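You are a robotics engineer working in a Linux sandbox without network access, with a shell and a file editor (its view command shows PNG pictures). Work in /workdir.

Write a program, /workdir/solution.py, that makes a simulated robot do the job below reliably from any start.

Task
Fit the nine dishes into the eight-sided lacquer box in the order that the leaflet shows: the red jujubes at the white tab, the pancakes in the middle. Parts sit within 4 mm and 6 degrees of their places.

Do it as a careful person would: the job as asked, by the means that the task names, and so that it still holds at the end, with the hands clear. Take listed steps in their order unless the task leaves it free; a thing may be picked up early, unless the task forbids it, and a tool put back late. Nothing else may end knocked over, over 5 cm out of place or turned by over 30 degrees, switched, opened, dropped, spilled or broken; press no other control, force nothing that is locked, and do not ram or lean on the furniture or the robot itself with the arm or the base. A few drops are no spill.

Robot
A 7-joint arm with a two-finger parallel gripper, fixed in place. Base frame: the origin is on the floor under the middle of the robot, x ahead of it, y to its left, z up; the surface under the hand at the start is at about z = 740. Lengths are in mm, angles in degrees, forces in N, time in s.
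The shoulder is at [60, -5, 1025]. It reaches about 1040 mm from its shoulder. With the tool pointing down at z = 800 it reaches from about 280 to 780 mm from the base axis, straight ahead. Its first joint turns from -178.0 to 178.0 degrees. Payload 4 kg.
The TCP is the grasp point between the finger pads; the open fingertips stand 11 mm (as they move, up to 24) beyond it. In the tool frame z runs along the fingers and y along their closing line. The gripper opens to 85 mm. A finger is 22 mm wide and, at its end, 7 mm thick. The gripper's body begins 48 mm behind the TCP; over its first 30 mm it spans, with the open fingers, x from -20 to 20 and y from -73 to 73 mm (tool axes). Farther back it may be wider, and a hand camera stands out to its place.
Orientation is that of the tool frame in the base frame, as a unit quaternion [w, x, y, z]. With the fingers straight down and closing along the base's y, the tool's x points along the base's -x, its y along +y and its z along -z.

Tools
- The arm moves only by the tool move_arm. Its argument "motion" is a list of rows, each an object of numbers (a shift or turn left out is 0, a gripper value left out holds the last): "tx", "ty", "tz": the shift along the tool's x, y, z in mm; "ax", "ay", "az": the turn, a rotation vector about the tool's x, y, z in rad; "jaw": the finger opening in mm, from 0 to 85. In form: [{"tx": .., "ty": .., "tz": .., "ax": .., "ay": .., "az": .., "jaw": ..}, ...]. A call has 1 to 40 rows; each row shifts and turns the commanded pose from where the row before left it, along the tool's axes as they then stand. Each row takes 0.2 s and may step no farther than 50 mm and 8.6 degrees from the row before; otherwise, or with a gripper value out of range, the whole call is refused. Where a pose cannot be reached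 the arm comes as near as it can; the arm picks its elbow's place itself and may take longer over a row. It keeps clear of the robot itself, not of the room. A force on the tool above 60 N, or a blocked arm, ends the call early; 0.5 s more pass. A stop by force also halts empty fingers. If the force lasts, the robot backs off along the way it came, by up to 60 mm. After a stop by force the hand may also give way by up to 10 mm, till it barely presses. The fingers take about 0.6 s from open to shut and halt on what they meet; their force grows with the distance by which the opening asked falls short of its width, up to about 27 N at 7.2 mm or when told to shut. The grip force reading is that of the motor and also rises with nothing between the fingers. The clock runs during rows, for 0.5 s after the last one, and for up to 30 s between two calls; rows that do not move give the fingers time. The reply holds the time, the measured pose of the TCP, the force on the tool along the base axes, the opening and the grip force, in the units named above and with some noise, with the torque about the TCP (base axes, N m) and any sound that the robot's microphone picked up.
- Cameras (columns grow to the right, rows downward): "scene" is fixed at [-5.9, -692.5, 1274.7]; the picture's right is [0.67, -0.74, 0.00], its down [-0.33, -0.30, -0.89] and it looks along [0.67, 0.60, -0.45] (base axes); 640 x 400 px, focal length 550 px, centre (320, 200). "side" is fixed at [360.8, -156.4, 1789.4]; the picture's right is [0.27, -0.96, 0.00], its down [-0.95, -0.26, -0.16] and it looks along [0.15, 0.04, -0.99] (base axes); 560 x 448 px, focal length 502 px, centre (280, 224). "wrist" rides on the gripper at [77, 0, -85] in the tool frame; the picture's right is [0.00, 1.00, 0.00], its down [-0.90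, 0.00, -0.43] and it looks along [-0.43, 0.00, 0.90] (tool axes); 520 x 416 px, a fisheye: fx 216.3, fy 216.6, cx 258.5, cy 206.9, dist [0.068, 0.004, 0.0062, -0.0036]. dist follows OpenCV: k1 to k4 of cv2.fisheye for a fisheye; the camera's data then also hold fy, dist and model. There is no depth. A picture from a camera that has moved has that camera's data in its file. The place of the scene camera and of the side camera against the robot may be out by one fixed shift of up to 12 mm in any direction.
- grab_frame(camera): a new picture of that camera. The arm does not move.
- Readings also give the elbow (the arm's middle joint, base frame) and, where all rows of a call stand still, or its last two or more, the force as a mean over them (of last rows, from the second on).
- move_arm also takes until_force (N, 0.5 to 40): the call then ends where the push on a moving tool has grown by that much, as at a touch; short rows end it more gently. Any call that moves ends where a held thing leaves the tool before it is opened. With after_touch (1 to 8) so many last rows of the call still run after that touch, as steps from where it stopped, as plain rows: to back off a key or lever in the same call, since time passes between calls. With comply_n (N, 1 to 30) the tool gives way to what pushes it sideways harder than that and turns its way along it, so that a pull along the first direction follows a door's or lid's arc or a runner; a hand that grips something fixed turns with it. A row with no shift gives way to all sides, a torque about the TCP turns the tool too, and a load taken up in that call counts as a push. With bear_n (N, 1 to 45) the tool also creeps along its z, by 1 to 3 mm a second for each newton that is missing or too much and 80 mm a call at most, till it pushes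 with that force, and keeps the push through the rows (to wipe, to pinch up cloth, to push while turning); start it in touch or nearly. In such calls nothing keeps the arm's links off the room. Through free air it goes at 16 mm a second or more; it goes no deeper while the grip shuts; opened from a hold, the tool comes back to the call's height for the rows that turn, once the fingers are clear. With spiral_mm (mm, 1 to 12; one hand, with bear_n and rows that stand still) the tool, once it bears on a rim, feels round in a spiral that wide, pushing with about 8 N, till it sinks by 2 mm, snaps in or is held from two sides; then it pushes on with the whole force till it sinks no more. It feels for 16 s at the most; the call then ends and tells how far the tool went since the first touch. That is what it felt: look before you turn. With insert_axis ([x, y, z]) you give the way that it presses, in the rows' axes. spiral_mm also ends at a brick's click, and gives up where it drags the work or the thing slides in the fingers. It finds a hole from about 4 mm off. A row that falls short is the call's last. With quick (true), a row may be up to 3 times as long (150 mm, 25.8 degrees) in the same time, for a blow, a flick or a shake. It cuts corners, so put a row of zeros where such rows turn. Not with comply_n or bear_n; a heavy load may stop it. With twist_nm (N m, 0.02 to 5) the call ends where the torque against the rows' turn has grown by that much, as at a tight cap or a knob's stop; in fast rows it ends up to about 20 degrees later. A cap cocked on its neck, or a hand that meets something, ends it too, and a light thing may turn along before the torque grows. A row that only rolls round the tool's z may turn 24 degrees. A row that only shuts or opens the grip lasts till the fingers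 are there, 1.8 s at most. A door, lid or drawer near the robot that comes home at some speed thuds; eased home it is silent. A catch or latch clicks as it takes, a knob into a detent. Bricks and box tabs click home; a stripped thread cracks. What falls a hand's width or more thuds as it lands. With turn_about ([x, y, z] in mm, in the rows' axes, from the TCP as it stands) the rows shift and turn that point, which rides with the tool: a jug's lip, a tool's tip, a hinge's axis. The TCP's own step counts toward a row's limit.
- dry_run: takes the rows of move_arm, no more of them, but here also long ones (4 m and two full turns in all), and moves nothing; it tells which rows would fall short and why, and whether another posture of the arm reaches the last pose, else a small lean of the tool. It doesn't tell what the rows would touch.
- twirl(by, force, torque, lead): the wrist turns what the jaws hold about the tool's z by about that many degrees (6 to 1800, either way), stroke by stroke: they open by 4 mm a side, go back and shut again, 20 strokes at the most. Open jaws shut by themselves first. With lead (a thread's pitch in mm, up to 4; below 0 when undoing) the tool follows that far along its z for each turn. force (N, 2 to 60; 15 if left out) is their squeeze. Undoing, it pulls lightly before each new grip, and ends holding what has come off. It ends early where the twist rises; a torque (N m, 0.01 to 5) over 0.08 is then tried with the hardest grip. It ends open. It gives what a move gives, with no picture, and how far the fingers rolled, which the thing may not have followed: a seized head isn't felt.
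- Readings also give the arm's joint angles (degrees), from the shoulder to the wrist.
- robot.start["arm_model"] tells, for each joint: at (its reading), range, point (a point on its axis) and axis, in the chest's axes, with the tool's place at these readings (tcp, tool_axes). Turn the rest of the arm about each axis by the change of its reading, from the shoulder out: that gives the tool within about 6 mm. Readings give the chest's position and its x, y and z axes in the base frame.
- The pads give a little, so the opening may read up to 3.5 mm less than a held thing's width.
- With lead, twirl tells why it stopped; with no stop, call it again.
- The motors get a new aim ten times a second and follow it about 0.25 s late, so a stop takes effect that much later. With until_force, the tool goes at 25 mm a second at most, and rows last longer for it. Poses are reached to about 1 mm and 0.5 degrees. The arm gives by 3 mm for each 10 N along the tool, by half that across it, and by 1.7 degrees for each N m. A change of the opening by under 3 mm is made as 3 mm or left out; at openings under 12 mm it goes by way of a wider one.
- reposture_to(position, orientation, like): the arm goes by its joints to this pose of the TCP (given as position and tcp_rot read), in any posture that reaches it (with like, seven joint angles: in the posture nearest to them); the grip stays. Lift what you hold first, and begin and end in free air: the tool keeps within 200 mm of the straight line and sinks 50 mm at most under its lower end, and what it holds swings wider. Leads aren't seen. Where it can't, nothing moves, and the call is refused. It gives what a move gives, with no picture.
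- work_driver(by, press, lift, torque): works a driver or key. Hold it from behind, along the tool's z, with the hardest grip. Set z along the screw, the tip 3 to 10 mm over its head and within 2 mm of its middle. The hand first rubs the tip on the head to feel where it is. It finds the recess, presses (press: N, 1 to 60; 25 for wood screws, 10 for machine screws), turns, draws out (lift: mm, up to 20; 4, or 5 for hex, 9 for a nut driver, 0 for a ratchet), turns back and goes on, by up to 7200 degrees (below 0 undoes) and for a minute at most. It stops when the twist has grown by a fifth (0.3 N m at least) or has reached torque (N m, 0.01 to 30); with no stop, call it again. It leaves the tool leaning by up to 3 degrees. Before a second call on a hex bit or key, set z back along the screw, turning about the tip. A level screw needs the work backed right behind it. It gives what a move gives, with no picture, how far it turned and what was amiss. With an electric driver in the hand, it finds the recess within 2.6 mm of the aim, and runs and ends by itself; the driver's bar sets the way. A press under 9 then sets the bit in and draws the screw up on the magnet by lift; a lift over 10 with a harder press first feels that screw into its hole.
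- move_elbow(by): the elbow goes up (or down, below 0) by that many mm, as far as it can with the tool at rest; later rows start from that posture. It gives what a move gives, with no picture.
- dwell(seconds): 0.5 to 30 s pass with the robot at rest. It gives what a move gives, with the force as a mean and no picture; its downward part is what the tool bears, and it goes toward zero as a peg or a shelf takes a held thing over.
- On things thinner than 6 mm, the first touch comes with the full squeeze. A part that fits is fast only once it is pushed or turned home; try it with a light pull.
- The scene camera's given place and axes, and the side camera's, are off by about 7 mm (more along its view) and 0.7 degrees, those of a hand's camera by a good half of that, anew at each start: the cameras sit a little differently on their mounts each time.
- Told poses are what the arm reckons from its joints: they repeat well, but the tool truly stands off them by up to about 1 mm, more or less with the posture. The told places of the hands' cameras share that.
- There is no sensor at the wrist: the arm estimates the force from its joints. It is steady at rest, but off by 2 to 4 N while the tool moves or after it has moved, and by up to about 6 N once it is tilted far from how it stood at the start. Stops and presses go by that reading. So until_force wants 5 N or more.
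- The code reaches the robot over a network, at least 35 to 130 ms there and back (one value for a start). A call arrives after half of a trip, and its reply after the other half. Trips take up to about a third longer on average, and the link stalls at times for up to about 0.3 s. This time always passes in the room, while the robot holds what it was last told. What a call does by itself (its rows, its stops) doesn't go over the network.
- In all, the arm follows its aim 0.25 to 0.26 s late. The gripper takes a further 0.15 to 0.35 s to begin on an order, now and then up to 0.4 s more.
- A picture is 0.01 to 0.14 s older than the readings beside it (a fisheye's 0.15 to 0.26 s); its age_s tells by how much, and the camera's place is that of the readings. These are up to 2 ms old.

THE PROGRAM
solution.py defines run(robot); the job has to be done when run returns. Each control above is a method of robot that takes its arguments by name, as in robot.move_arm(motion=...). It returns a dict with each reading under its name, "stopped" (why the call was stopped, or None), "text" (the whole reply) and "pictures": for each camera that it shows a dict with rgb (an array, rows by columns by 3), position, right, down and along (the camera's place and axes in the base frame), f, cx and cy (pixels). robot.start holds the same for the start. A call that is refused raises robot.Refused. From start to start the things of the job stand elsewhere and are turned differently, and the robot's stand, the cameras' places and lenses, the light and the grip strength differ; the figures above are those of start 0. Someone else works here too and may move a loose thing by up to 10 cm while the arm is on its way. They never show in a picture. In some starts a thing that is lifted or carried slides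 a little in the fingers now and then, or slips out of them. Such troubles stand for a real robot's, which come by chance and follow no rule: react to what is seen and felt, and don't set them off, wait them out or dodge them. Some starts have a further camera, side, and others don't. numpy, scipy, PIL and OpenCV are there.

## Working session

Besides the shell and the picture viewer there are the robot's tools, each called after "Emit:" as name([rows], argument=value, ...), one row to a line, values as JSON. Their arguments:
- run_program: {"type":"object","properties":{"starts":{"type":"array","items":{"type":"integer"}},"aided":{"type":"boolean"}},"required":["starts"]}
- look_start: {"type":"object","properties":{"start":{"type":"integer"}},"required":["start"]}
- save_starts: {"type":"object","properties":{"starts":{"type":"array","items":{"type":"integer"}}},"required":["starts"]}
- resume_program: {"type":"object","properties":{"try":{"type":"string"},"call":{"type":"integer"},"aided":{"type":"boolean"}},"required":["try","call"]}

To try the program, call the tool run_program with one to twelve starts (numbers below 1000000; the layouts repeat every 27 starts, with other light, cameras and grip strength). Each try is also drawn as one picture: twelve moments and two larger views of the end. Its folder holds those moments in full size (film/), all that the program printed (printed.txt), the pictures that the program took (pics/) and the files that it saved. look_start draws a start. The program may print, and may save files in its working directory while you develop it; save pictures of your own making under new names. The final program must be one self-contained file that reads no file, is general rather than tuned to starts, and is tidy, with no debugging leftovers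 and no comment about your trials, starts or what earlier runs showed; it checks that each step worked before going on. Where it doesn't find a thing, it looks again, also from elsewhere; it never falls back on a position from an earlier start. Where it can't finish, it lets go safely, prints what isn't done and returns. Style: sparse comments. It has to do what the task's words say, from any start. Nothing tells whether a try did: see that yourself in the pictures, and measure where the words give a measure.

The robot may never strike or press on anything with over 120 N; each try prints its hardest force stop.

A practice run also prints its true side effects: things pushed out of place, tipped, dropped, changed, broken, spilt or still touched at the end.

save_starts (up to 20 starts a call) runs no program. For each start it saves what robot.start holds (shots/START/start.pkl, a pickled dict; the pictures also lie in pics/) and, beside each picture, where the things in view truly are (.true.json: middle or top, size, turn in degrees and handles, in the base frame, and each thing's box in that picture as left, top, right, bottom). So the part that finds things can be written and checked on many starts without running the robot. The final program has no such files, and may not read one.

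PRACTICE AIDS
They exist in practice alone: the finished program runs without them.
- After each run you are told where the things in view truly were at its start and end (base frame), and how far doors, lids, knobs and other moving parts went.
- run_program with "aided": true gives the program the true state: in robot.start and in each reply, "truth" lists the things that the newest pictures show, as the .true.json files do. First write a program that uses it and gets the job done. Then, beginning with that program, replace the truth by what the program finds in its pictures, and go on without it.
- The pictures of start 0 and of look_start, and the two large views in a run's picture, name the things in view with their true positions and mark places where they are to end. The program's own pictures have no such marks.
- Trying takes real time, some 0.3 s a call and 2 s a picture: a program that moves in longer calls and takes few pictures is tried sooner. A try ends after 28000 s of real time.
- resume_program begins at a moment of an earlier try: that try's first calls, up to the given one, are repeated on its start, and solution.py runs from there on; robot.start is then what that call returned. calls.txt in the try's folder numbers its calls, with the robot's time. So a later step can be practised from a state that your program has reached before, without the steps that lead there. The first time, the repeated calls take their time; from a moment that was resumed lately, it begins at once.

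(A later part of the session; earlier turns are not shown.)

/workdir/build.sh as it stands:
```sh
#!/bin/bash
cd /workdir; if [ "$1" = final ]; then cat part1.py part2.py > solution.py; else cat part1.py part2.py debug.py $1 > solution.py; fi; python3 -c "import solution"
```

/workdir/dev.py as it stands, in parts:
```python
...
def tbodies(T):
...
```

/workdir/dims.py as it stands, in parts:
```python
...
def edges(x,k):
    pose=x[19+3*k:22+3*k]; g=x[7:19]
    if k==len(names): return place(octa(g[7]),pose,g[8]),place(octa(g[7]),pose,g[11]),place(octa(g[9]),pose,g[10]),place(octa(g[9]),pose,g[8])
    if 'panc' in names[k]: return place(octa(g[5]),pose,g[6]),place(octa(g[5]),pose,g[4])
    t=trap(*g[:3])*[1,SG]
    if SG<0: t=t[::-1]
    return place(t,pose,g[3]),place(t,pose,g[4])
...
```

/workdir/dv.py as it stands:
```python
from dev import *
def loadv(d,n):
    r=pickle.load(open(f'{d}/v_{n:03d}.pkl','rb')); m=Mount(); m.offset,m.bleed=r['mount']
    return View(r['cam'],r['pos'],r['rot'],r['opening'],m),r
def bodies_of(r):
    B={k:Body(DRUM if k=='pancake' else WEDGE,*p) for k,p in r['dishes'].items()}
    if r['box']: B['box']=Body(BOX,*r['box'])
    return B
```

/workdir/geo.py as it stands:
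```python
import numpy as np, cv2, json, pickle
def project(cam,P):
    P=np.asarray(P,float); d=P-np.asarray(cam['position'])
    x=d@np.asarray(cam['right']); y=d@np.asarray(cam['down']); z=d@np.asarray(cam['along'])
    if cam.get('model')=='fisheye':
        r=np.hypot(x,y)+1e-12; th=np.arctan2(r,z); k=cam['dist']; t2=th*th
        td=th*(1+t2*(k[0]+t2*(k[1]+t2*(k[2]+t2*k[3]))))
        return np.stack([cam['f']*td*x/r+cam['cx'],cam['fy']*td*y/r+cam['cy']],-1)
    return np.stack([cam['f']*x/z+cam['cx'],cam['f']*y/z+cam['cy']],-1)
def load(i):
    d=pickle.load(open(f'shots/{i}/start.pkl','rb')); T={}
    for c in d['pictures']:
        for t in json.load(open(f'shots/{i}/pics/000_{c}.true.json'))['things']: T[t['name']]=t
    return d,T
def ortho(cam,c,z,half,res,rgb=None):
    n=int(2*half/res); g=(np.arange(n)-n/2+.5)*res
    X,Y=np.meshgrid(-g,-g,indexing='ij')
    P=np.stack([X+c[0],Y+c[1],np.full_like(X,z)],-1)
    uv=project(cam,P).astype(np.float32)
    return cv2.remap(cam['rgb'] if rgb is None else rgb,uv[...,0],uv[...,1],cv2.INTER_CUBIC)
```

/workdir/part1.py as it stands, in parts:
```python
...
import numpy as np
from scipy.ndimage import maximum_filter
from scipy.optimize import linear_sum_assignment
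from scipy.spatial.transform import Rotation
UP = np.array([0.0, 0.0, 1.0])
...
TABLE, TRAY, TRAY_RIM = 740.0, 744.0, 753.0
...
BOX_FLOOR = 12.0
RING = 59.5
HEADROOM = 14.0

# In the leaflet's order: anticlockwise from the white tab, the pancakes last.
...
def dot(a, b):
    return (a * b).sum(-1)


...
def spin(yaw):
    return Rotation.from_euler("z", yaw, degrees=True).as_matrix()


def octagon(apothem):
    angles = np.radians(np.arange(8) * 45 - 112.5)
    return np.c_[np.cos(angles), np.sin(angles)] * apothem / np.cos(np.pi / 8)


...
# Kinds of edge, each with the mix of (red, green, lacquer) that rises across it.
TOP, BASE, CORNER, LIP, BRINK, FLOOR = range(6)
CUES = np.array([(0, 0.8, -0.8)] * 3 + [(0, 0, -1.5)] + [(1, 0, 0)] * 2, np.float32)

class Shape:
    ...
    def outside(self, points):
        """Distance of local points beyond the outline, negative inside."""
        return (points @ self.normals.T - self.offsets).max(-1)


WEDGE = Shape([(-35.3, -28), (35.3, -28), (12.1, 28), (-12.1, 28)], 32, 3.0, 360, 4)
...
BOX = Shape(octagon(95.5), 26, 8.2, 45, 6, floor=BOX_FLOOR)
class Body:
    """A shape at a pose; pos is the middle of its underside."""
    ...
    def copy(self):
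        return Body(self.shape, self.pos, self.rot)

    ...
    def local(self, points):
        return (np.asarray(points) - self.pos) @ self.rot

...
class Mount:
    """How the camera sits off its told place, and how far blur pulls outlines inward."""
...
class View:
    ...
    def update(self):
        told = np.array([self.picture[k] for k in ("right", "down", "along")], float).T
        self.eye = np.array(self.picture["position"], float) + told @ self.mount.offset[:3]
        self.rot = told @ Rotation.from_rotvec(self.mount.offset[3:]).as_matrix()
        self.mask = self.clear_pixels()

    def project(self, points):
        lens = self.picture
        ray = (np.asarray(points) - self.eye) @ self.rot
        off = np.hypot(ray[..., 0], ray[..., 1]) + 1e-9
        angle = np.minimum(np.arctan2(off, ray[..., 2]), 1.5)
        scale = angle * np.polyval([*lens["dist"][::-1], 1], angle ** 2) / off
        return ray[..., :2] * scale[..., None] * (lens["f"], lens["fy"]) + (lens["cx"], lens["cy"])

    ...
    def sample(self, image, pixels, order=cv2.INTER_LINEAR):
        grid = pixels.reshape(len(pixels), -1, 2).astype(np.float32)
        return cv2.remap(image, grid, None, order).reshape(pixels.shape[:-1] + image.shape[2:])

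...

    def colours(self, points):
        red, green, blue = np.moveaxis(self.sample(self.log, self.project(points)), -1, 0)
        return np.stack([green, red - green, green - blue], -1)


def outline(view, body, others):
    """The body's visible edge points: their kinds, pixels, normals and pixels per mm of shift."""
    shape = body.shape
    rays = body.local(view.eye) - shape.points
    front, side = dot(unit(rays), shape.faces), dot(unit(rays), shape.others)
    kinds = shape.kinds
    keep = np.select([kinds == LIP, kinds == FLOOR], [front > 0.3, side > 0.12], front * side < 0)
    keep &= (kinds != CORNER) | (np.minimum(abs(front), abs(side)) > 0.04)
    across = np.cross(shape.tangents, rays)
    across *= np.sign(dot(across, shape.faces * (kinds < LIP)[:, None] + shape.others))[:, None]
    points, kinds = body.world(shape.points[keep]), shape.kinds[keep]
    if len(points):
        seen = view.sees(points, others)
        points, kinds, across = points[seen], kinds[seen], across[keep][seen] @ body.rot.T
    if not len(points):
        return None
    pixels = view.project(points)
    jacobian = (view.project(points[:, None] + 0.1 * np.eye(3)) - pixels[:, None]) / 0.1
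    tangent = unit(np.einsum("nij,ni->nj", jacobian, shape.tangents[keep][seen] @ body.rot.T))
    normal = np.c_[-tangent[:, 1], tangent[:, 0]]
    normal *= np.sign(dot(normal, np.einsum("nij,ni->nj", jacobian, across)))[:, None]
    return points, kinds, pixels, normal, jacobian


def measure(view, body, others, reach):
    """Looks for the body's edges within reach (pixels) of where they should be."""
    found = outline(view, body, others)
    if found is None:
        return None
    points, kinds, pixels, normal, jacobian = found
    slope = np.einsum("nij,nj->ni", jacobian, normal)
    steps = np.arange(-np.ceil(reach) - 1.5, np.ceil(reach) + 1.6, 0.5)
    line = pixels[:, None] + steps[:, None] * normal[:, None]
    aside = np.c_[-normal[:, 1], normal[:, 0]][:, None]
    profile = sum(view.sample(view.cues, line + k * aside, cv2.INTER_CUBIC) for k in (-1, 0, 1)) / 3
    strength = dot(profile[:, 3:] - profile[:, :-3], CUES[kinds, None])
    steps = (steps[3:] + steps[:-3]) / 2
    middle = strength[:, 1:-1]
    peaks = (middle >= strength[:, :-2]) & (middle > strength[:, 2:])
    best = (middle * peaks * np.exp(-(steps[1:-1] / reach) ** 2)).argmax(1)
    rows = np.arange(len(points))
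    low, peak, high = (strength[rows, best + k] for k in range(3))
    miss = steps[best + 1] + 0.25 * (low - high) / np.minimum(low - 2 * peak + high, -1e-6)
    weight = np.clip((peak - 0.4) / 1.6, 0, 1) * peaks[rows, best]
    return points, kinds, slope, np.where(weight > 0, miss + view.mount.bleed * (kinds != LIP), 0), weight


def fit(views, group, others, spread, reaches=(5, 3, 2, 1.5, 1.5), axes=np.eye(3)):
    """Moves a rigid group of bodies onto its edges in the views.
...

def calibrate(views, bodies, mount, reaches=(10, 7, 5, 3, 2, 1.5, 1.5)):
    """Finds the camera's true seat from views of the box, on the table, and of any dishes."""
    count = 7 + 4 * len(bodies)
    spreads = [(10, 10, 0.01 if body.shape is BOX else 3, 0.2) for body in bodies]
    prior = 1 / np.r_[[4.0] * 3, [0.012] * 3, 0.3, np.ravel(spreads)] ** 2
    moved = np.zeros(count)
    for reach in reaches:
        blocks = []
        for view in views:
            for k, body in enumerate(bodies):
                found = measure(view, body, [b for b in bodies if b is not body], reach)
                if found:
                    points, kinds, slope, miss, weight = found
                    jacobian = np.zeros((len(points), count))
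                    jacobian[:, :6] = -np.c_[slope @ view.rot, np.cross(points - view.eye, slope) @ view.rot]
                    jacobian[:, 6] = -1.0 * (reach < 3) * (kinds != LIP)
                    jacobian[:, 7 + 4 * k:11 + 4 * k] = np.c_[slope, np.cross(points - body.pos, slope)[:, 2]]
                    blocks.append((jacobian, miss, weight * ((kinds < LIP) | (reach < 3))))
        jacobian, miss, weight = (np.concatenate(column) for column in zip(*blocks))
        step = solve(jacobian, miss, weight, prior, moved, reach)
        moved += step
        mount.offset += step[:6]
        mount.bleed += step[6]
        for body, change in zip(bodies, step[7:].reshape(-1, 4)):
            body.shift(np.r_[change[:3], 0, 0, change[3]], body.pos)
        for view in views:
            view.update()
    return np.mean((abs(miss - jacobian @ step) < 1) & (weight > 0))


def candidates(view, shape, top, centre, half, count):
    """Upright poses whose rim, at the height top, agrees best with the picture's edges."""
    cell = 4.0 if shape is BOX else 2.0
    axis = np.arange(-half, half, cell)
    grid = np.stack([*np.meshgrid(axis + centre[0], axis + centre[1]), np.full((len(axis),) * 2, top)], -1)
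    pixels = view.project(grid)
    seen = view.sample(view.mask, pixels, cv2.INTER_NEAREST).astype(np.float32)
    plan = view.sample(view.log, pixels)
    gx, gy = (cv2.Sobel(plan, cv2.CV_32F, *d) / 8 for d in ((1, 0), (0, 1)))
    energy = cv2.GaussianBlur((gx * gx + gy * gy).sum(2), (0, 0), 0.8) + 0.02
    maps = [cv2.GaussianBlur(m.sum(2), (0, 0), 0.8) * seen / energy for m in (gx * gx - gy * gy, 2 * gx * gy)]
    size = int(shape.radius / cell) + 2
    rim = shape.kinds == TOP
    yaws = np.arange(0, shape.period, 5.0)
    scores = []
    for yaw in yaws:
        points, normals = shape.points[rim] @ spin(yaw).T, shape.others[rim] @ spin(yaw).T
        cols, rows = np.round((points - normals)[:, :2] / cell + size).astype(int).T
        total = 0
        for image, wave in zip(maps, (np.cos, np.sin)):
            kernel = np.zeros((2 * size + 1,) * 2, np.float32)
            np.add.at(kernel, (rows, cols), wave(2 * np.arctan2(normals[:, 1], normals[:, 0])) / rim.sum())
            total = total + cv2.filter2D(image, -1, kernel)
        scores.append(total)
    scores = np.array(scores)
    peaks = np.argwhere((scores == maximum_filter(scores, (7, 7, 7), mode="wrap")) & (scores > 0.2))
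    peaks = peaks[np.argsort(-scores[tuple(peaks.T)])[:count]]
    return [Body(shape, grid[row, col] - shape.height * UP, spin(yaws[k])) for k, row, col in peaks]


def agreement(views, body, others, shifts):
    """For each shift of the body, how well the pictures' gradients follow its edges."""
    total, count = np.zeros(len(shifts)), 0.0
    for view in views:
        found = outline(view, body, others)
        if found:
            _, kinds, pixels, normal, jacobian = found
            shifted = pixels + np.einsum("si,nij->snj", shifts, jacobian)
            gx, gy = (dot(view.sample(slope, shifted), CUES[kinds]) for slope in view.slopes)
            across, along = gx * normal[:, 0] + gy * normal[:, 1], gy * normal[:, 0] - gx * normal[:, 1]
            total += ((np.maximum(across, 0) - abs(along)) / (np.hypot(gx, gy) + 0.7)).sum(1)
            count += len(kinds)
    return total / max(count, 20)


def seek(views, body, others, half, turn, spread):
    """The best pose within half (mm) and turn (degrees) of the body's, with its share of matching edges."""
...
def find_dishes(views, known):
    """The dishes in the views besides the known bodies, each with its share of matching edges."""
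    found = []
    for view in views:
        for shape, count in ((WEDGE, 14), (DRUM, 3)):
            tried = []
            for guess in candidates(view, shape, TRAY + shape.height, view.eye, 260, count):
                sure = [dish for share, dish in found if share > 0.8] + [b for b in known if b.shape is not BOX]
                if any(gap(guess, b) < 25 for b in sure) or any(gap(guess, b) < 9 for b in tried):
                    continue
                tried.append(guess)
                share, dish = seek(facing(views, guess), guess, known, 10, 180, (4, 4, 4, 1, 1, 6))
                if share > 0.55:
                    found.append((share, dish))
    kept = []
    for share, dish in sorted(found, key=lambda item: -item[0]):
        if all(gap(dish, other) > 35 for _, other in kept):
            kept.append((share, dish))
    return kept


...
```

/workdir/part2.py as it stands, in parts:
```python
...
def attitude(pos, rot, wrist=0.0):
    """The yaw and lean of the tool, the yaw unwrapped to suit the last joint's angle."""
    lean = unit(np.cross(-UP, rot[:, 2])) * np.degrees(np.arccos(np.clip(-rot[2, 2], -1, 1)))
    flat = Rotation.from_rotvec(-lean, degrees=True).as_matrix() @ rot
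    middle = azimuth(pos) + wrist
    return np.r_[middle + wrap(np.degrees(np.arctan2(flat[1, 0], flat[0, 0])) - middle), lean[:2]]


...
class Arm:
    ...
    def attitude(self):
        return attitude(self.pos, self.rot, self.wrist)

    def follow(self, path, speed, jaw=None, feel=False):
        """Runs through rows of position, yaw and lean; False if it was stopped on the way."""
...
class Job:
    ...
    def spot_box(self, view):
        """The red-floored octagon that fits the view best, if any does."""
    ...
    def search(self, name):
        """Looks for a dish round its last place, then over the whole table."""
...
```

View /workdir/v/a.png

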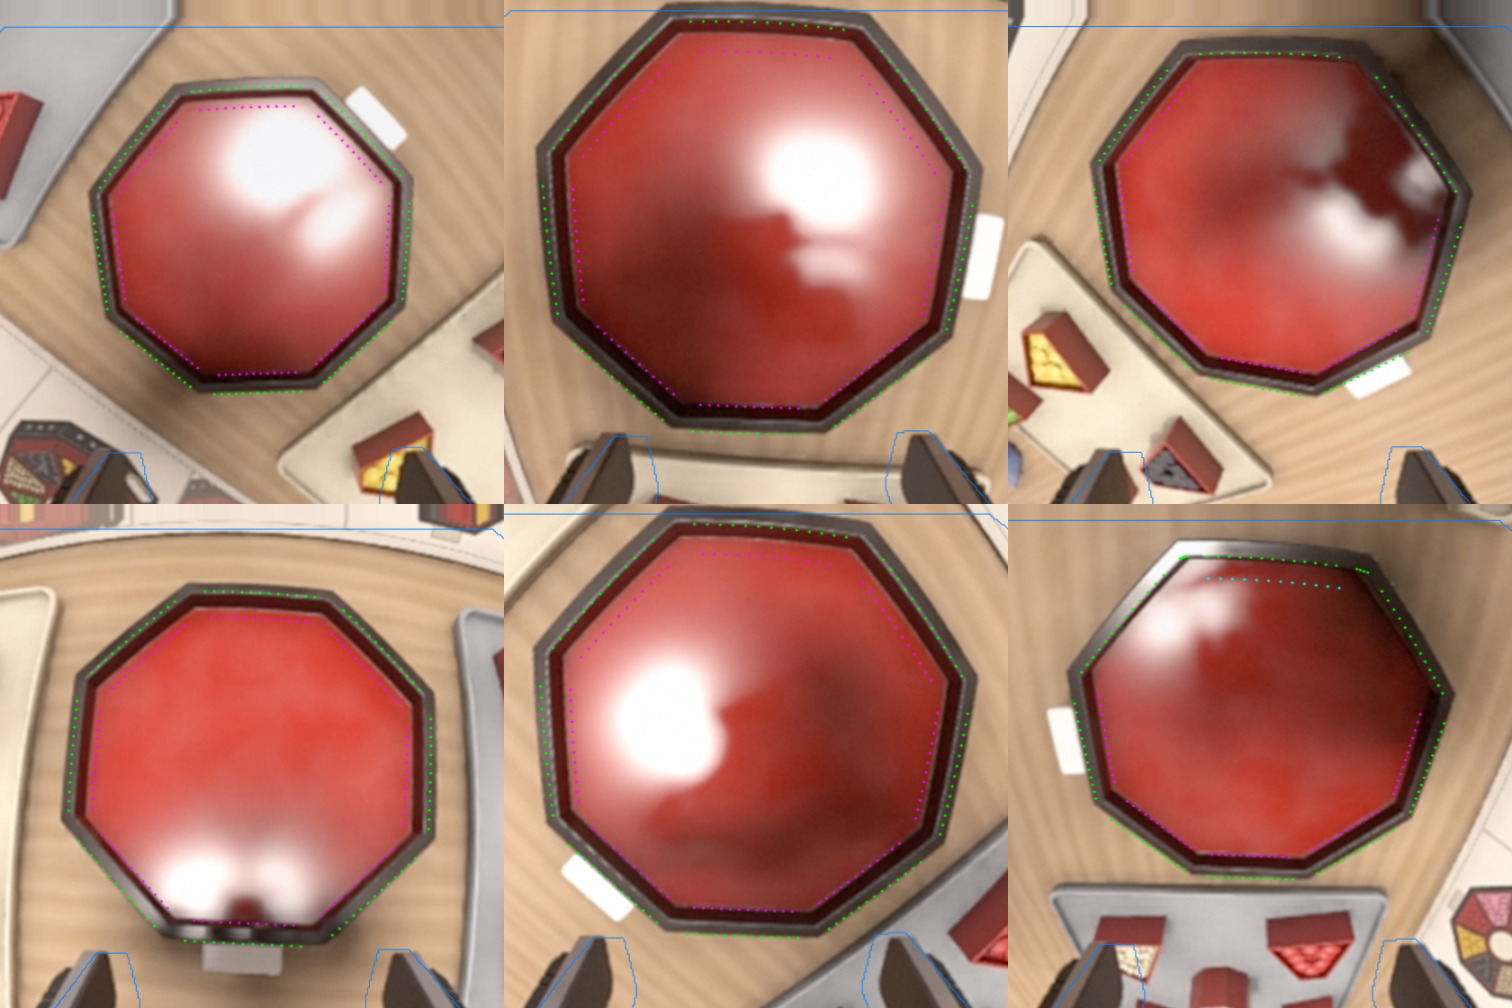

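```bash
cd /workdir; python3 - <<'E'
from dv import *
v,r=loadv('runs/011_start20',25)
for k in ('jujube dish','eight-sided lacquer box','grey feast tray','platter leaflet'): print(r['truth'].get(k))
E
sed -n 173,200p runs/011_start11/printed.txt | cut -c1-160;  grep -A32 "SIGHT ginkgo nut False" runs/011_start11/printed.txt | grep -vE "col |fit " | cut -c1-160; grep BOX runs/011_start11/printed.txt | head -12
```

```text
{'name': 'jujube dish', 'centre': [558.0, 57.0, 768.0], 'size': [71.0, 56.0, 32.0], 'yaw': -91.0, 'tilt': 0, 'foot_top_z': [752.0, 784.0]}
{'name': 'eight-sided lacquer box', 'centre': [595.0, 57.0, 753.0], 'size': [191.0, 207.0, 26.0], 'yaw': -92.0, 'tilt': 0, 'foot_top_z': [740.0, 766.0]}
{'name': 'grey feast tray', 'centre': [580.0, -218.0, 746.0], 'size': [290.0, 280.0, 13.0], 'yaw': -87.0, 'tilt': 0, 'foot_top_z': [740.0, 753.0]}
{'name': 'platter leaflet', 'centre': [873.0, 107.0, 873.0], 'size': [420.0, 193.0, 265.0], 'yaw': -89.0, 'tilt': 0, 'foot_top_z': [740.0, 1005.0]}
   mv t116 [444.   96.5 935.   14.1   0.   -0. ] err[-0.2 -0.3 -0.1 -0.1  0.2  0.3] F[ 0.6  0.4 -0.4] w85.1 j[-20 105  -8]  
   look 26
   mv t118 [395.8 209.7 935.   32.    0.   -0. ] err[-0.7 -0.5 -0.7  0.2  0.1  0. ] F[ 0.7 -1.1  1.2] w85.1 j[-26 105 -11]  
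   look 27
  found 3 s [(0.98, 'W', 494, 309, 744), (0.97, 'W', 533, -148, 743), (0.88, 'W', 491, 159, 744)]
     col [5.1, 0.39, -0.13]
     col [5.34, 0.06, 0.21]
     col [4.46, 0.07, 0.04]
IDENT [26, 27] 
      sesame sweet [491.3 159.1 744.4] y11.6 t0.2 [4.3, 0.07, 0.05] 
      pine nut [ 533.1 -148.5  743.4] y68.3 t0.1 [5.16, 0.1, 0.26] 
      rice puff [494.1 309.2 743.7] y91.2 t0.3 [4.75, 0.46, -0.14]
  plan sesame sweet room 9.0 [491.1 159.1 781.2] [11.6 -0.1 -0.2] tw 9 open 73.9999999999992
   mv t123 [505.   90.6 871.4  11.6  -0.1  -0.2] err[ 1.2 -0.6  0.9  0.  -0.1 -0.2] F[-0.7  0.5 -0.3] w74.2 j[-18  99 -11]  
   look 28
   mv t124 [490.9 159.2 846.2  11.6  -0.1  -0.2] err[-0.4  0.5 -0.3  0.1 -0.1 -0.2] F[ 0.3 -1.3  1.7] w74.2 j[-17 100 -21]  
   look 29
     seek 0.96 d [-0.2  0.6  0.2] -0.5 tilt 1.0
     fit 0.95 [490.9 159.7 744.6] y11.1 t1.0
     fit 0.98 [491.  159.5 744.6] y11.0 t1.0
     fit 0.96 [491.2 159.3 744.7] y11.2 t0.0
     fit 0.97 [491.2 159.2 744.7] y11.3 t0.0
SIGHT sesame sweet True [491.2 159.2 744.7] y11.3 t0.0
  plan sesame sweet room 9.0 [491.2 159.2 781.5] [11.3  0.   0. ] tw 9 open 73.9999999999992
   mv t126 [491.3 159.2 809.5  11.3   0.    0. ] err[-0.1 -0.6  0.5 -0.  -0.1  0.2] F[ 0.2 -0.1  1.5] w74.2 j[-16 102 -22]  
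   mv t128 [491.2 159.2 781.5  11.3   0.    0. ] err[-0.1  0.6  0.4 -0.2  0.3  0. ] F[0.2 0.2 2.1] w74.2 j[-15 103 -22] feel 
   mv t129 [491.2 159.2 781.5  11.3   0.    0. ] err[-0.   0.1 -0.2 -0.  -0.1  0.2] F[0.2 0.3 0.9] w74.2 j[-14 102 -23]  
   jaws 0 56.1 38.1
SIGHT ginkgo nut False [671.9 368.1 742.8] y-71.7 t0.5
   mv t188 [658.3 284.5 935.   25.4   0.   -0. ] err[-0.6 -0.1  0.1  0.1  0.  -0.1] F[-0.2 -0.3  0.3] w84.8 j[-26  37  -8]  
   look 40
   mv t190 [591.6 395.3 935.   36.6   0.   -0. ] err[ 0.5  0.4 -0.2 -0.3  0.1  0. ] F[ 0.7 -1.   0.8] w84.8 j[-27  36  -8]  
   look 41
  found 4 s [(0.96, 'W', 628, 336, 744), (0.89, 'W', 494, 310, 744)]
IDENT [40, 41] 
      ginkgo nut [628.  336.1 744.2] y-59.2 t0.0 [5.01, -0.37, 0.96] 
      rice puff [493.8 309.9 743.7] y91.6 t0.6 [4.75, 0.46, -0.14]
  plan ginkgo nut room 9.0 [628.  336.1 781.1] [120.8  -0.   -0. ] tw 90 open 73.9999999999992
   mv t198 [567.8 300.3 871.1 120.8  -0.   -0. ] err[ 0.9 -1.   0.1  0.1 -0.1  0.1] F[0.2 0.2 0.6] w73.9 j[-45  67  67]  
   look 42
   mv t199 [627.9 336.1 846.1 120.8  -0.   -0. ] err[ 0.2  1.1 -0.4 -0.  -0.1  0.2] F[-0.6 -0.8  0.3] w73.9 j[-42  46  74]  
   look 43
     seek 0.85 d [ 0.5 -0.1 -0.3] 0.0 tilt 0.4
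SIGHT ginkgo nut True [628.2 335.6 744. ] y-59.2 t0.0
  plan ginkgo nut room 9.0 [628.2 335.6 780.8] [120.8  -0.   -0. ] tw 90 open 73.9999999999992
   mv t201 [628.2 335.6 808.8 120.8  -0.   -0. ] err[-0.9 -0.6  0.4  0.2  0.   0. ] F[ 0.4 -0.1  1.7] w73.9 j[-43  50  72]  
   mv t203 [628.2 335.6 780.8 120.8  -0.   -0. ] err[ 0.4 -0.   0.1  0.   0.   0. ] F[0.  0.1 1.8] w73.9 j[-42  50  72] feel 
   jaws 0 56.1 38.6
   mv t206 [628.6 336.1 805.4 120.5   0.1  -0.1] err[ 0.1 -0.2  0.2  0.   0.1 -0.1] F[ 0.2  0.  -1.3] w56.1 j[-42  50  72]  
   look 44
HOLD ginkgo nut True [-0.  -0.2 37.6] 0.6 at [628.6 335.9 768. ] y-59.5 t0.5
CAN ginkgo nut True
   mv t213 [670.   62.5 835.6 -80.3  -0.6  -0.1] err[ 0.1 -0.   0.2  0.1 -0.1 -0.1] F[-0.2 -0.7 -0.3] w56.1 j[ -2  64 -88]  
   look 45
BOX True [610.4  57.8 740. ] y-81.2 t0.0
BOX True [609.8  57.8 740. ] y-80.9 t0.0
BOX True [609.8  57.8 740. ] y-81.4 t0.0
BOX True [609.6  57.6 740. ] y-81.3 t0.0
BOX True [611.   52.4 740. ] y-80.3 t0.0
BOX True [611.   52.1 740. ] y-80.5 t0.0
BOX True [611.1  52.1 740. ] y-80.3 t0.0
BOX True [611.6  52.1 740. ] y-80.3 t0.0
BOX True [611.9  52.  740. ] y-80.7 t0.0
BOX True [611.5  51.6 740. ] y-80.8 t0.0
BOX True [611.7  51.7 740. ] y-80.7 t0.0
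BOX True [611.6  51.9 740. ] y-80.9 t0.0
```

View /workdir/runs/011_start11/film.png

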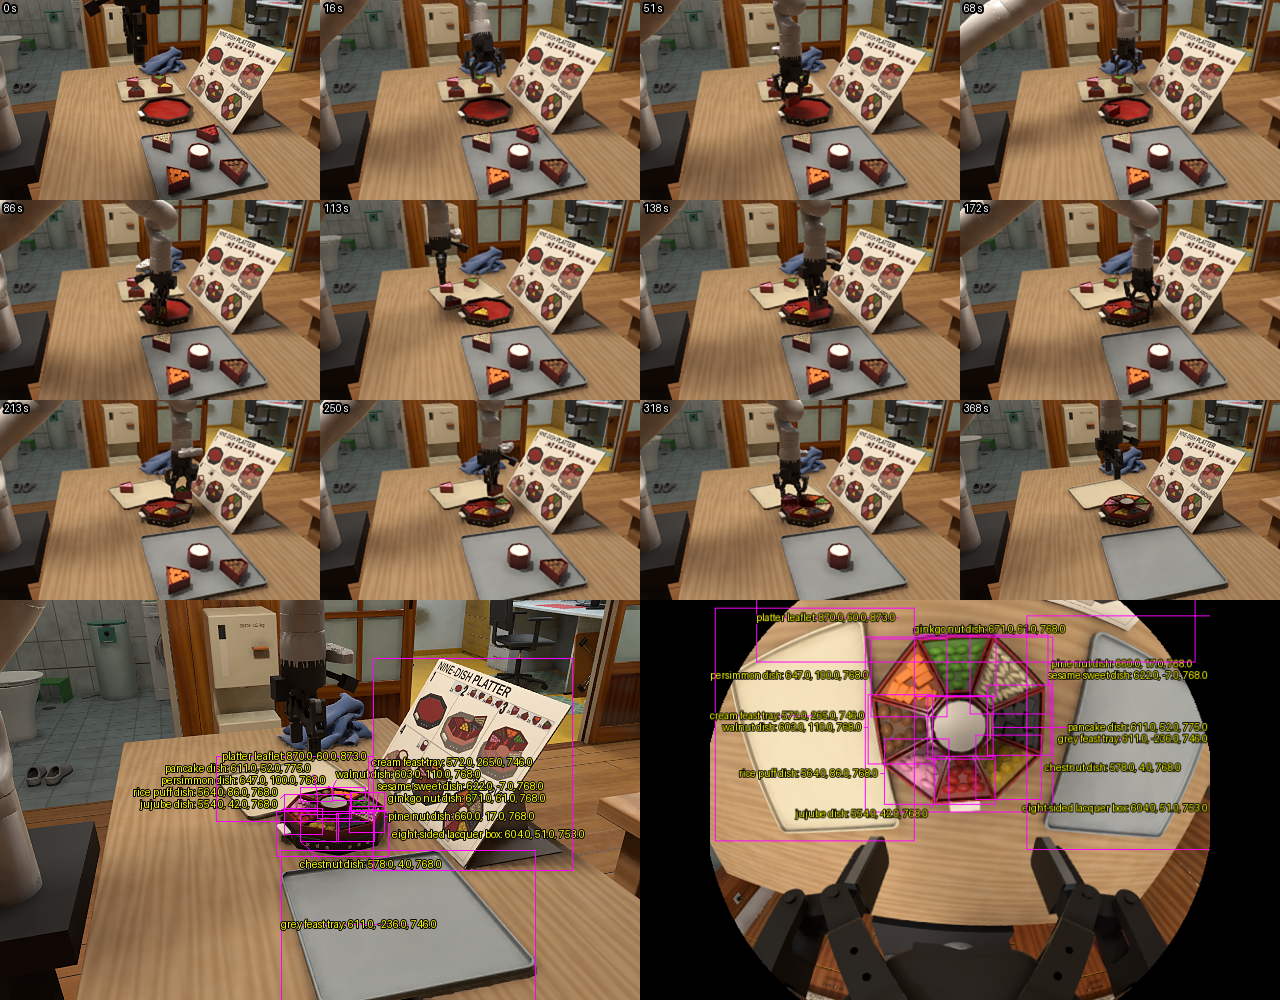

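```bash
cd /workdir; grep -nE " 10[4-9]\.| 11[0-1]\." runs/011_start11/calls.txt | cut -c1-150; cat > x1.py <<'E'

def run(robot):
    arm = Arm(robot); p0 = arm.pos.copy(); a0 = arm.attitude()
    def show():
        arm.look_reply = robot.grab_frame(camera="scene")
        T = {t['name']: t for t in arm.look_reply.get('truth') or []}
        print('T', [(k[:6], T[k]['centre'], T[k]['yaw'], T[k]['tilt']) for k in ('sesame sweet dish', 'cream feast tray') if k in T])
    show()
    d = np.array([-62, -81, 0]) / 102
    arm.follow([np.r_[p0 + d * 26 + 15 * UP, a0], np.r_[p0 + d * 130 + 15 * UP, a0], np.r_[p0 + d * 160 + 25 * UP, a0]], 130)
    show()
    print(' ' * 1200, '.')
E
./build.sh x1.py
```

```text
69:69 104.0 s move_arm
70:70 105.6 s move_arm
71:71 107.2 s move_arm
72:72 107.3 s grab_frame
73:73 109.3 s move_arm
74:74 110.9 s move_arm
```

Emit:
resume_program(try="011_start11", call=72, aided=true)

```text
start 11: the program ran to its end; ended at 109 s after 3 calls; force stops 0; side effects: none; picture: runs/012_start11/film.png
truly, at the start (base frame, mm): eight-sided lacquer box middle [603.0, 57.0, 753.0], turned -81.0 degrees; jujube dish middle [694.0, -154.0, 760.0], turned -172.0 degrees; chestnut dish middle [669.0, 251.0, 760.0], turned -127.0 degrees; sesame sweet dish middle [533.0, 255.0, 760.0], turned -12.0 degrees; pine nut dish middle [534.0, -148.0, 760.0], turned 68.0 degrees; ginkgo nut dish middle [672.0, 367.0, 760.0], turned -72.0 degrees; persimmon dish middle [528.0, -318.0, 760.0], turned -102.0 degrees; walnut dish middle [688.0, -324.0, 760.0], turned -77.0 degrees; rice puff dish middle [536.0, 371.0, 760.0], turned 78.0 degrees; pancake dish middle [610.0, -255.0, 767.0], turned 178.0 degrees; grey feast tray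 middle [611.0, -236.0, 746.0], turned -92.0 degrees
truly, at the end (base frame, mm): eight-sided lacquer box middle [603.0, 56.0, 753.0], turned -81.0 degrees; jujube dish middle [552.0, 48.0, 768.0], turned -81.0 degrees; chestnut dish middle [575.0, 10.0, 768.0], turned -36.0 degrees; sesame sweet dish middle [513.0, 230.0, 760.0], turned -8.0 degrees; pine nut dish middle [534.0, -148.0, 760.0], turned 68.0 degrees; ginkgo nut dish middle [672.0, 367.0, 760.0], turned -72.0 degrees; persimmon dish middle [528.0, -318.0, 760.0], turned -102.0 degrees; walnut dish middle [688.0, -324.0, 760.0], turned -77.0 degrees; rice puff dish middle [536.0, 371.0, 760.0], turned 78.0 degrees; pancake dish middle [610.0, -255.0, 767.0], turned 178.0 degrees; cream feast tray middle [602.0, 311.0, 746.0], turned -92.0 degrees; platter leaflet middle [870.0, 60.0, 873.0], turned -90.0 degrees
T [('sesame', [533.0, 255.0, 784.0], -12.0, 0), ('cream ', [602.0, 311.0, 746.0], -92.0, 0)]
   mv t109 [435.1 128.4 830.3 -11.6   0.1   0.3] err[45.7 59.9 -9.1  0.  -0.3 -0.2] F[-0.1  0.3 -0.4] w0.0 j[-11 101 -44]  stopped in row 4: the held thing left the tool; the commanded pose is 
T [('sesame', [513.0, 230.0, 760.0], -8.0, 0), ('cream ', [602.0, 311.0, 746.0], -92.0, 0)]
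                                                                                                                                                                                                                                                                                                                                                                                                                                                                                                                                                                                                                                                                                                                                                                                                                                                                                                                                                                                                                                                                                                                                                                                                                                                 .
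```

```bash
cd /workdir; cp part1.py part1_v1.py; cp part2.py part2_v1.py; python3 - <<'E'
s=open('part1.py').read()
s=s.replace('''TOP, BASE, CORNER, LIP, BRINK, FLOOR = range(6)
CUES = np.array([(0, 0.8, -0.8)] * 3 + [(0, 0, -1.5)] + [(1, 0, 0)] * 2, np.float32)''','''# A FAINT edge is a dish's outline against the box's red floor; it may rise or fall.
TOP, BASE, CORNER, LIP, BRINK, FLOOR, FAINT = range(7)
CUES = np.array([(0, 0.8, -0.8)] * 3 + [(0, 0, -1.5)] + [(1, 0, 0)] * 2 + [(1.2, 0, 0)], np.float32)''')
s=s.replace('''    if not len(points):
        return None
    pixels = view.project(points)
''','''    if not len(points):
        return None
    for box in (other for other in others if other.shape is BOX):
        behind = points + (points - view.eye) * (TABLE + BOX_FLOOR - points[:, 2:]) / (points[:, 2:] - view.eye[2])
        kinds[(kinds < LIP) & (BOX.outside(box.local(behind)) < -BOX.wall)] = FAINT
    pixels = view.project(points)
''')
s=s.replace('''    strength = dot(profile[:, 3:] - profile[:, :-3], CUES[kinds, None])
''','''    strength = dot(profile[:, 3:] - profile[:, :-3], CUES[kinds, None])
    strength[kinds == FAINT] = abs(strength[kinds == FAINT])
''')
s=s.replace('''            total += ((np.maximum(across, 0) - abs(along)) / (np.hypot(gx, gy) + 0.7)).sum(1)
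''','''            across = np.where(kinds == FAINT, abs(across), np.maximum(across, 0))
            total += ((across - abs(along)) / (np.hypot(gx, gy) + 0.7)).sum(1)
''')
open('part1.py','w').write(s)
E
python3 - <<'E'
from dv import *
for ns in ((25,26),(29,30),(23,24),(19,20),(25,),(26,)):
    vs=[loadv('runs/011_start20',n) for n in ns]; r=vs[0][1]; B=bodies_of(r); T=tbodies(r['truth']); vs=[v for v,_ in vs]
    out=[]
    for off in ((0,0,0),(5,-4,3),(-6,5,-4),(25,0,0)):
        b=Body(WEDGE,T['jujube'].pos+off,spin(-85))
        sh,d=seek(vs,b,[B['box']],8,15,(4,4,4,3,3,6))
        out.append(f"{sh:.2f} {(d.pos-T['jujube'].pos).round(1)} {d.yaw:.0f} t{d.tilt:.1f}")
    print(ns,*out,sep=' | ')
E
```

```text
(25, 26) | 0.63 [-0.3 -1.3 -2.3] -90 t2.7 | 0.64 [-0.3 -1.2 -2.2] -90 t2.7 | 0.64 [-0.3 -1.3 -2.4] -90 t2.8 | 0.26 [18.   6.5 -1.9] -91 t1.6
(29, 30) | 0.64 [-0.6 -1.6 -2.6] -92 t1.8 | 0.64 [-0.6 -1.2 -2.3] -91 t2.3 | 0.64 [-0.5 -1.2 -2.5] -91 t2.4 | 0.28 [18.1  6.8 -3.2] -89 t1.0
(23, 24) | 0.69 [-1.4 -1.  -3.4] -91 t1.3 | 0.64 [-1.5 -1.1 -2.3] -90 t0.5 | 0.69 [-1.9 -1.2 -4.1] -92 t3.7 | 0.30 [ 16.6 -10.   -2.8] -93 t0.7
(19, 20) | 0.64 [-0.4 -1.7  1. ] -91 t0.9 | 0.64 [-0.3 -1.7  1.3] -91 t0.9 | 0.73 [-1.3 -1.3 -2.6] -91 t4.4 | 0.28 [18.4  5.3  1.1] -91 t1.0
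(25,) | 0.71 [-0.2 -1.3 -4. ] -90 t0.7 | 0.68 [-0.4 -1.1 -3.2] -90 t0.3 | 0.72 [-0.1 -1.4 -4.4] -90 t1.0 | 0.32 [18.1  5.5 -2.2] -92 t1.7
(26,) | 0.65 [ 0.  -1.3  2.5] -90 t1.9 | 0.62 [-0.4 -1.8 -2.7] -91 t2.9 | 0.62 [-0.8 -2.3 -3.5] -91 t2.4 | 0.28 [20.   8.  -0.8] -92 t0.3
```

```bash
cd /workdir; python3 - <<'E'
from geo import load
d,T=load(0)
print([j['range'] for j in d['arm_model']['joints']] if 'joints' in d['arm_model'] else d['arm_model'])
E
grep -h "   mv" runs/01[01]*/printed.txt | python3 -c "
import sys,re,numpy as np
E=[];J=[]
for l in sys.stdin:
    m=re.search(r'err\[(.*?)\].* j\[(.*?)\](.*)',l); e=np.array(m[1].split(),float); j=np.array(m[2].split(),float)
    if 'stopped' not in m[3]:
        J.append(j)
        if np.abs(e).max()>2.5: print(l.strip()[:200])
J=np.array(J); print(J.min(0),J.max(0))
"
```

```text
{'at': [1.99, 12.83, 21.48, 88.82, -4.73, 79.29, -160.1], 'range': [[-175.0, 175.0], [-126.0, 126.0], [-175.0, 175.0], [2.0, 145.0], [-175.0, 175.0], [-117.0, 117.0], [-175.0, 175.0]], 'point': [[60.0, 0.0, -128.4], [60.2, -5.4, 0.0], [107.1, -10.1, 205.1], [155.8, -2.5, 409.7], [350.5, -66.1, 370.4], [448.4, -101.3, 350.6], [448.3, -101.2, 183.2]], 'axis': [[0.0, 0.0, 1.0], [-0.0348, 0.9994, 0.0], [-0.2219, -0.0077, -0.975], [0.3244, 0.9424, -0.0813], [-0.9239, 0.3341, 0.1865], [0.34, 0.9404, -0.0004], [0.0007, 0.0001, 1.0]], 'slides': [False, False, False, False, False, False, False], 'tcp': [448.2, -101.2, 41.1], 'tool_axes': [[-1.0, -0.0004, 0.0007], [-0.0004, 1.0, -0.0001], [-0.0007, -0.0001, -1.0]]}
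mv t145 [ 525.9 -502.   794.5   -1.4   -0.    -1.5] err[ 0.5 -0.2  3.1  0.1 -0.1 -0. ] F[-1.7  2.   2.7] w56.0 j[-39  42  32] feel
mv t218 [ 512.2 -519.2  835.4  -94.4   -0.4    0. ] err[-0.3  0.3  2.6  0.2 -0.1 -0.3] F[-0.5  0.  -1. ] w55.9 j[ 14  38 -40]
mv t90 [   5.9  505.3 1000.    96.1    0.    -0. ] err[   1.1 -620.1    0.1 -117.7   -0.3    0.1] F[-0.7  0.1  1.7] w85.3 j[  2 133  92]
mv t91 [ 475.4 -170.6 1000.   -22.3    0.    -0. ] err[-467.4   54.6    0.     0.8   -0.2    0. ] F[-2.1 -0.3  2. ] w85.3 j[  1 133  92]
mv t92 [ 475.4  170.6 1000.    22.3    0.    -0. ] err[-467.4 -286.5    0.   -43.9   -0.2    0. ] F[-2.1 -0.1  2. ] w85.3 j[  1 133  92]
mv t131 [ 367.4 -436.2  792.6   47.9    1.1   -1.1] err[ 0.9 -0.6  2.7  0.5 -0.5 -0. ] F[0.4 0.9 1.6] w55.9 j[ 10  87 112] feel
mv t197 [681.  106.4 835.1 -44.2  -0.8  -0.9] err[-1.1  1.1 -2.6  0.2 -0.2 -0. ] F[0.4 0.2 0.1] w56.1 j[-27  60 -69]
[ -65.   12. -150.] [ 65. 133. 143.]
```

```bash
cd /workdir; python3 - <<'E'
s=open('part1.py').read()
s=s.replace("from scipy.ndimage import maximum_filter\n","from scipy.fft import irfft2, rfft2\n")
s=s.replace("HEADROOM = 14.0\n","HEADROOM = 28.0\nHOVER = 46.0\n")
old=s[s.index("def candidates"):s.index("def agreement")]
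new='''def candidates(views, shape, planes, half, count):
    """The poses whose rim, lying in one of the planes (middle, axes), best follows the pictures' edges."""
    cell = 4.0 if shape is BOX else 2.0
    axis = np.arange(-half, half, cell)
    flat = np.stack(np.meshgrid(axis, axis, 0.0), -1)[:, :, 0]
    rim, yaws = shape.kinds == TOP, np.arange(0, shape.period, 5.0)
    kernels = np.zeros((len(yaws), len(axis), len(axis)), np.complex64)
    for kernel, yaw in zip(kernels, yaws):
        points, normals = shape.points[rim] @ spin(yaw).T, shape.others[rim] @ spin(yaw).T
        cols, rows = np.round((normals - points)[:, :2] / cell).astype(int).T
        np.add.at(kernel, (rows, cols), (normals @ [1, 1j, 0]) ** 2 / rim.sum())
    spectra = rfft2(kernels.real), rfft2(kernels.imag)
    found = []
    for middle, axes in planes:
        grid = flat @ axes.T + middle
        maps = sum(view.grain(grid) for view in views) / len(views)
        scores = irfft2(sum(rfft2(image) * spectrum for image, spectrum in zip(maps, spectra)), maps.shape[1:])
        best = scores.max(0)
        for row, col in np.argwhere((best == cv2.dilate(best, np.ones((7, 7)))) & (best > 0.2)):
            found.append((best[row, col], grid[row, col], axes, yaws[scores[:, row, col].argmax()]))
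    found.sort(key=lambda item: -item[0])
    return [Body(shape, top - shape.height * axes[:, 2], axes @ spin(yaw)) for _, top, axes, yaw in found[:count]]


'''
s=s.replace(old,new)
s=s.replace('''    def colours(self, points):
''','''    def grain(self, grid):
        """The edges' direction on a grid of points, as the cosine and sine of twice their angle."""
        pixels = self.project(grid)
        plan = self.sample(self.log, pixels)
        gx, gy = (cv2.Sobel(plan, cv2.CV_32F, *d) / 8 for d in ((1, 0), (0, 1)))
        xx, yy, xy = (cv2.GaussianBlur(m.sum(2), (0, 0), 0.8) for m in (gx * gx, gy * gy, gx * gy))
        return np.array([xx - yy, 2 * xy]) * self.sample(self.mask, pixels, cv2.INTER_NEAREST) / (xx + yy + 0.02)

    def colours(self, points):
''')
s=s.replace("candidates(view, shape, TRAY + shape.height, view.eye, 260, count)","candidates([view], shape, [level(view.eye, TRAY + shape.height)], 256, count)")
s=s.replace('''def octagon(apothem):''','''def level(point, height):
    return np.r_[point[:2], height], np.eye(3)


def octagon(apothem):''')
old=s[s.index("def calibrate"):s.index("    count = 7 + 4")]
new='''def spot_box(view):
    """The box as the view shows it, or None."""
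    boxes = candidates([view], BOX, [level(view.eye, TABLE + BOX.height)], 600, 6)
    shares = [fit([view], [box], [], (8, 8, 6, 0.5, 0.5, 5)) for box in boxes]
    return boxes[np.argmax(shares)] if max(shares, default=0) > 0.6 else None


def align(views, mount):
    """A first estimate of the camera's seat, and of the box, from where each view shows the box."""
    seen = [(view, box) for view, box in zip(views, map(spot_box, views)) if box]
    if len(seen) < 3:
        return None
    rows = np.concatenate([np.c_[np.eye(3)[:, :2], -view.rot] for view, _ in seen])
    result = np.linalg.lstsq(rows, np.concatenate([box.pos - TABLE * UP for _, box in seen]), rcond=None)[0]
    mount.offset[:3] += result[2:]
    for view in views:
        view.update()
    return Body(BOX, [*result[:2], TABLE], spin(seen[0][1].yaw))


def calibrate(views, bodies, mount, reaches=(4, 3, 2, 1.5, 1.5)):
    """Finds the camera's true seat from views of the box, on the table, and of any dishes."""
'''
s=s.replace(old,new)
open('part1.py','w').write(s)
E
cat > t8.py <<'E'
from dv import *
for d in sorted(glob.glob('runs/01[01]_*')):
    m=Mount(); vs=[]
    for n in range(1,7):
        v,r=loadv(d,n); v.mount=m; v.update(); vs.append(v)
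    t=time.time(); b=align(vs,m); o=m.offset[:3].round(1)
    c=calibrate(vs,[b],m); T=tbodies(r['truth'])
    print(d,o,round(c,2),m.offset[:3].round(1),np.degrees(m.offset[3:]).round(2),(b.pos-T['box'].pos).round(1),round(time.time()-t,1))
E
python3 t8.py
```

```text
runs/010_start0 [-0.4  3.  -1.7] 0.98 [-0.2  1.6 -2.2] [-0.36 -0.05  0.05] [ 0.  -0.1 -0. ] 0.3
runs/010_start13 [ 2.6 -2.3  5.9] 0.96 [ 2.  -1.9  6. ] [ 0.14  0.22 -0.12] [ 0.2 -0.3 -0. ] 0.3
runs/010_start2 [4.4 1.  0.6] 0.97 [3.1 1.  0.7] [ 0.03  0.42 -0.27] [-0.2  1.1 -0. ] 0.3
runs/010_start21 [ 1.1  0.8 -4.6] 0.99 [ 0.9 -0.4 -5.1] [-0.3  -0.03  0.25] [-0.4  0.9 -0. ] 0.3
runs/011_start10 [-3.8  3.5  3.1] 0.96 [-3.8  2.   2.7] [-0.34 -0.05  0.07] [ 0.1 -1.2 -0. ] 0.3
runs/011_start11 [-0.7  0.8  3.9] 0.97 [-2.3 -1.   3.3] [-0.44  0.42 -0.02] [-0.5 -0.3 -0. ] 0.3
runs/011_start14 [-5.2 -2.2  1.1] 0.98 [-4.3 -3.   0.8] [-0.18 -0.38  0.4 ] [ 0.6 -0.4 -0. ] 0.3
runs/011_start20 [ 1.7 -0.  -5.9] 0.97 [ 1.6  0.  -5.9] [ 0.01  0.05 -0.06] [-0.2 -1.3 -0. ] 0.3
runs/011_start22 [ 0.5 -2.7  5.2] 0.97 [-0.3 -1.4  5.8] [0.37 0.12 0.18] [ 1.2 -1.  -0. ] 0.3
runs/011_start24 [ 2.   2.4 -2. ] 0.98 [ 2.6  1.9 -2.1] [-0.14 -0.22  0.17] [ 0.1  0.1 -0. ] 0.3
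```

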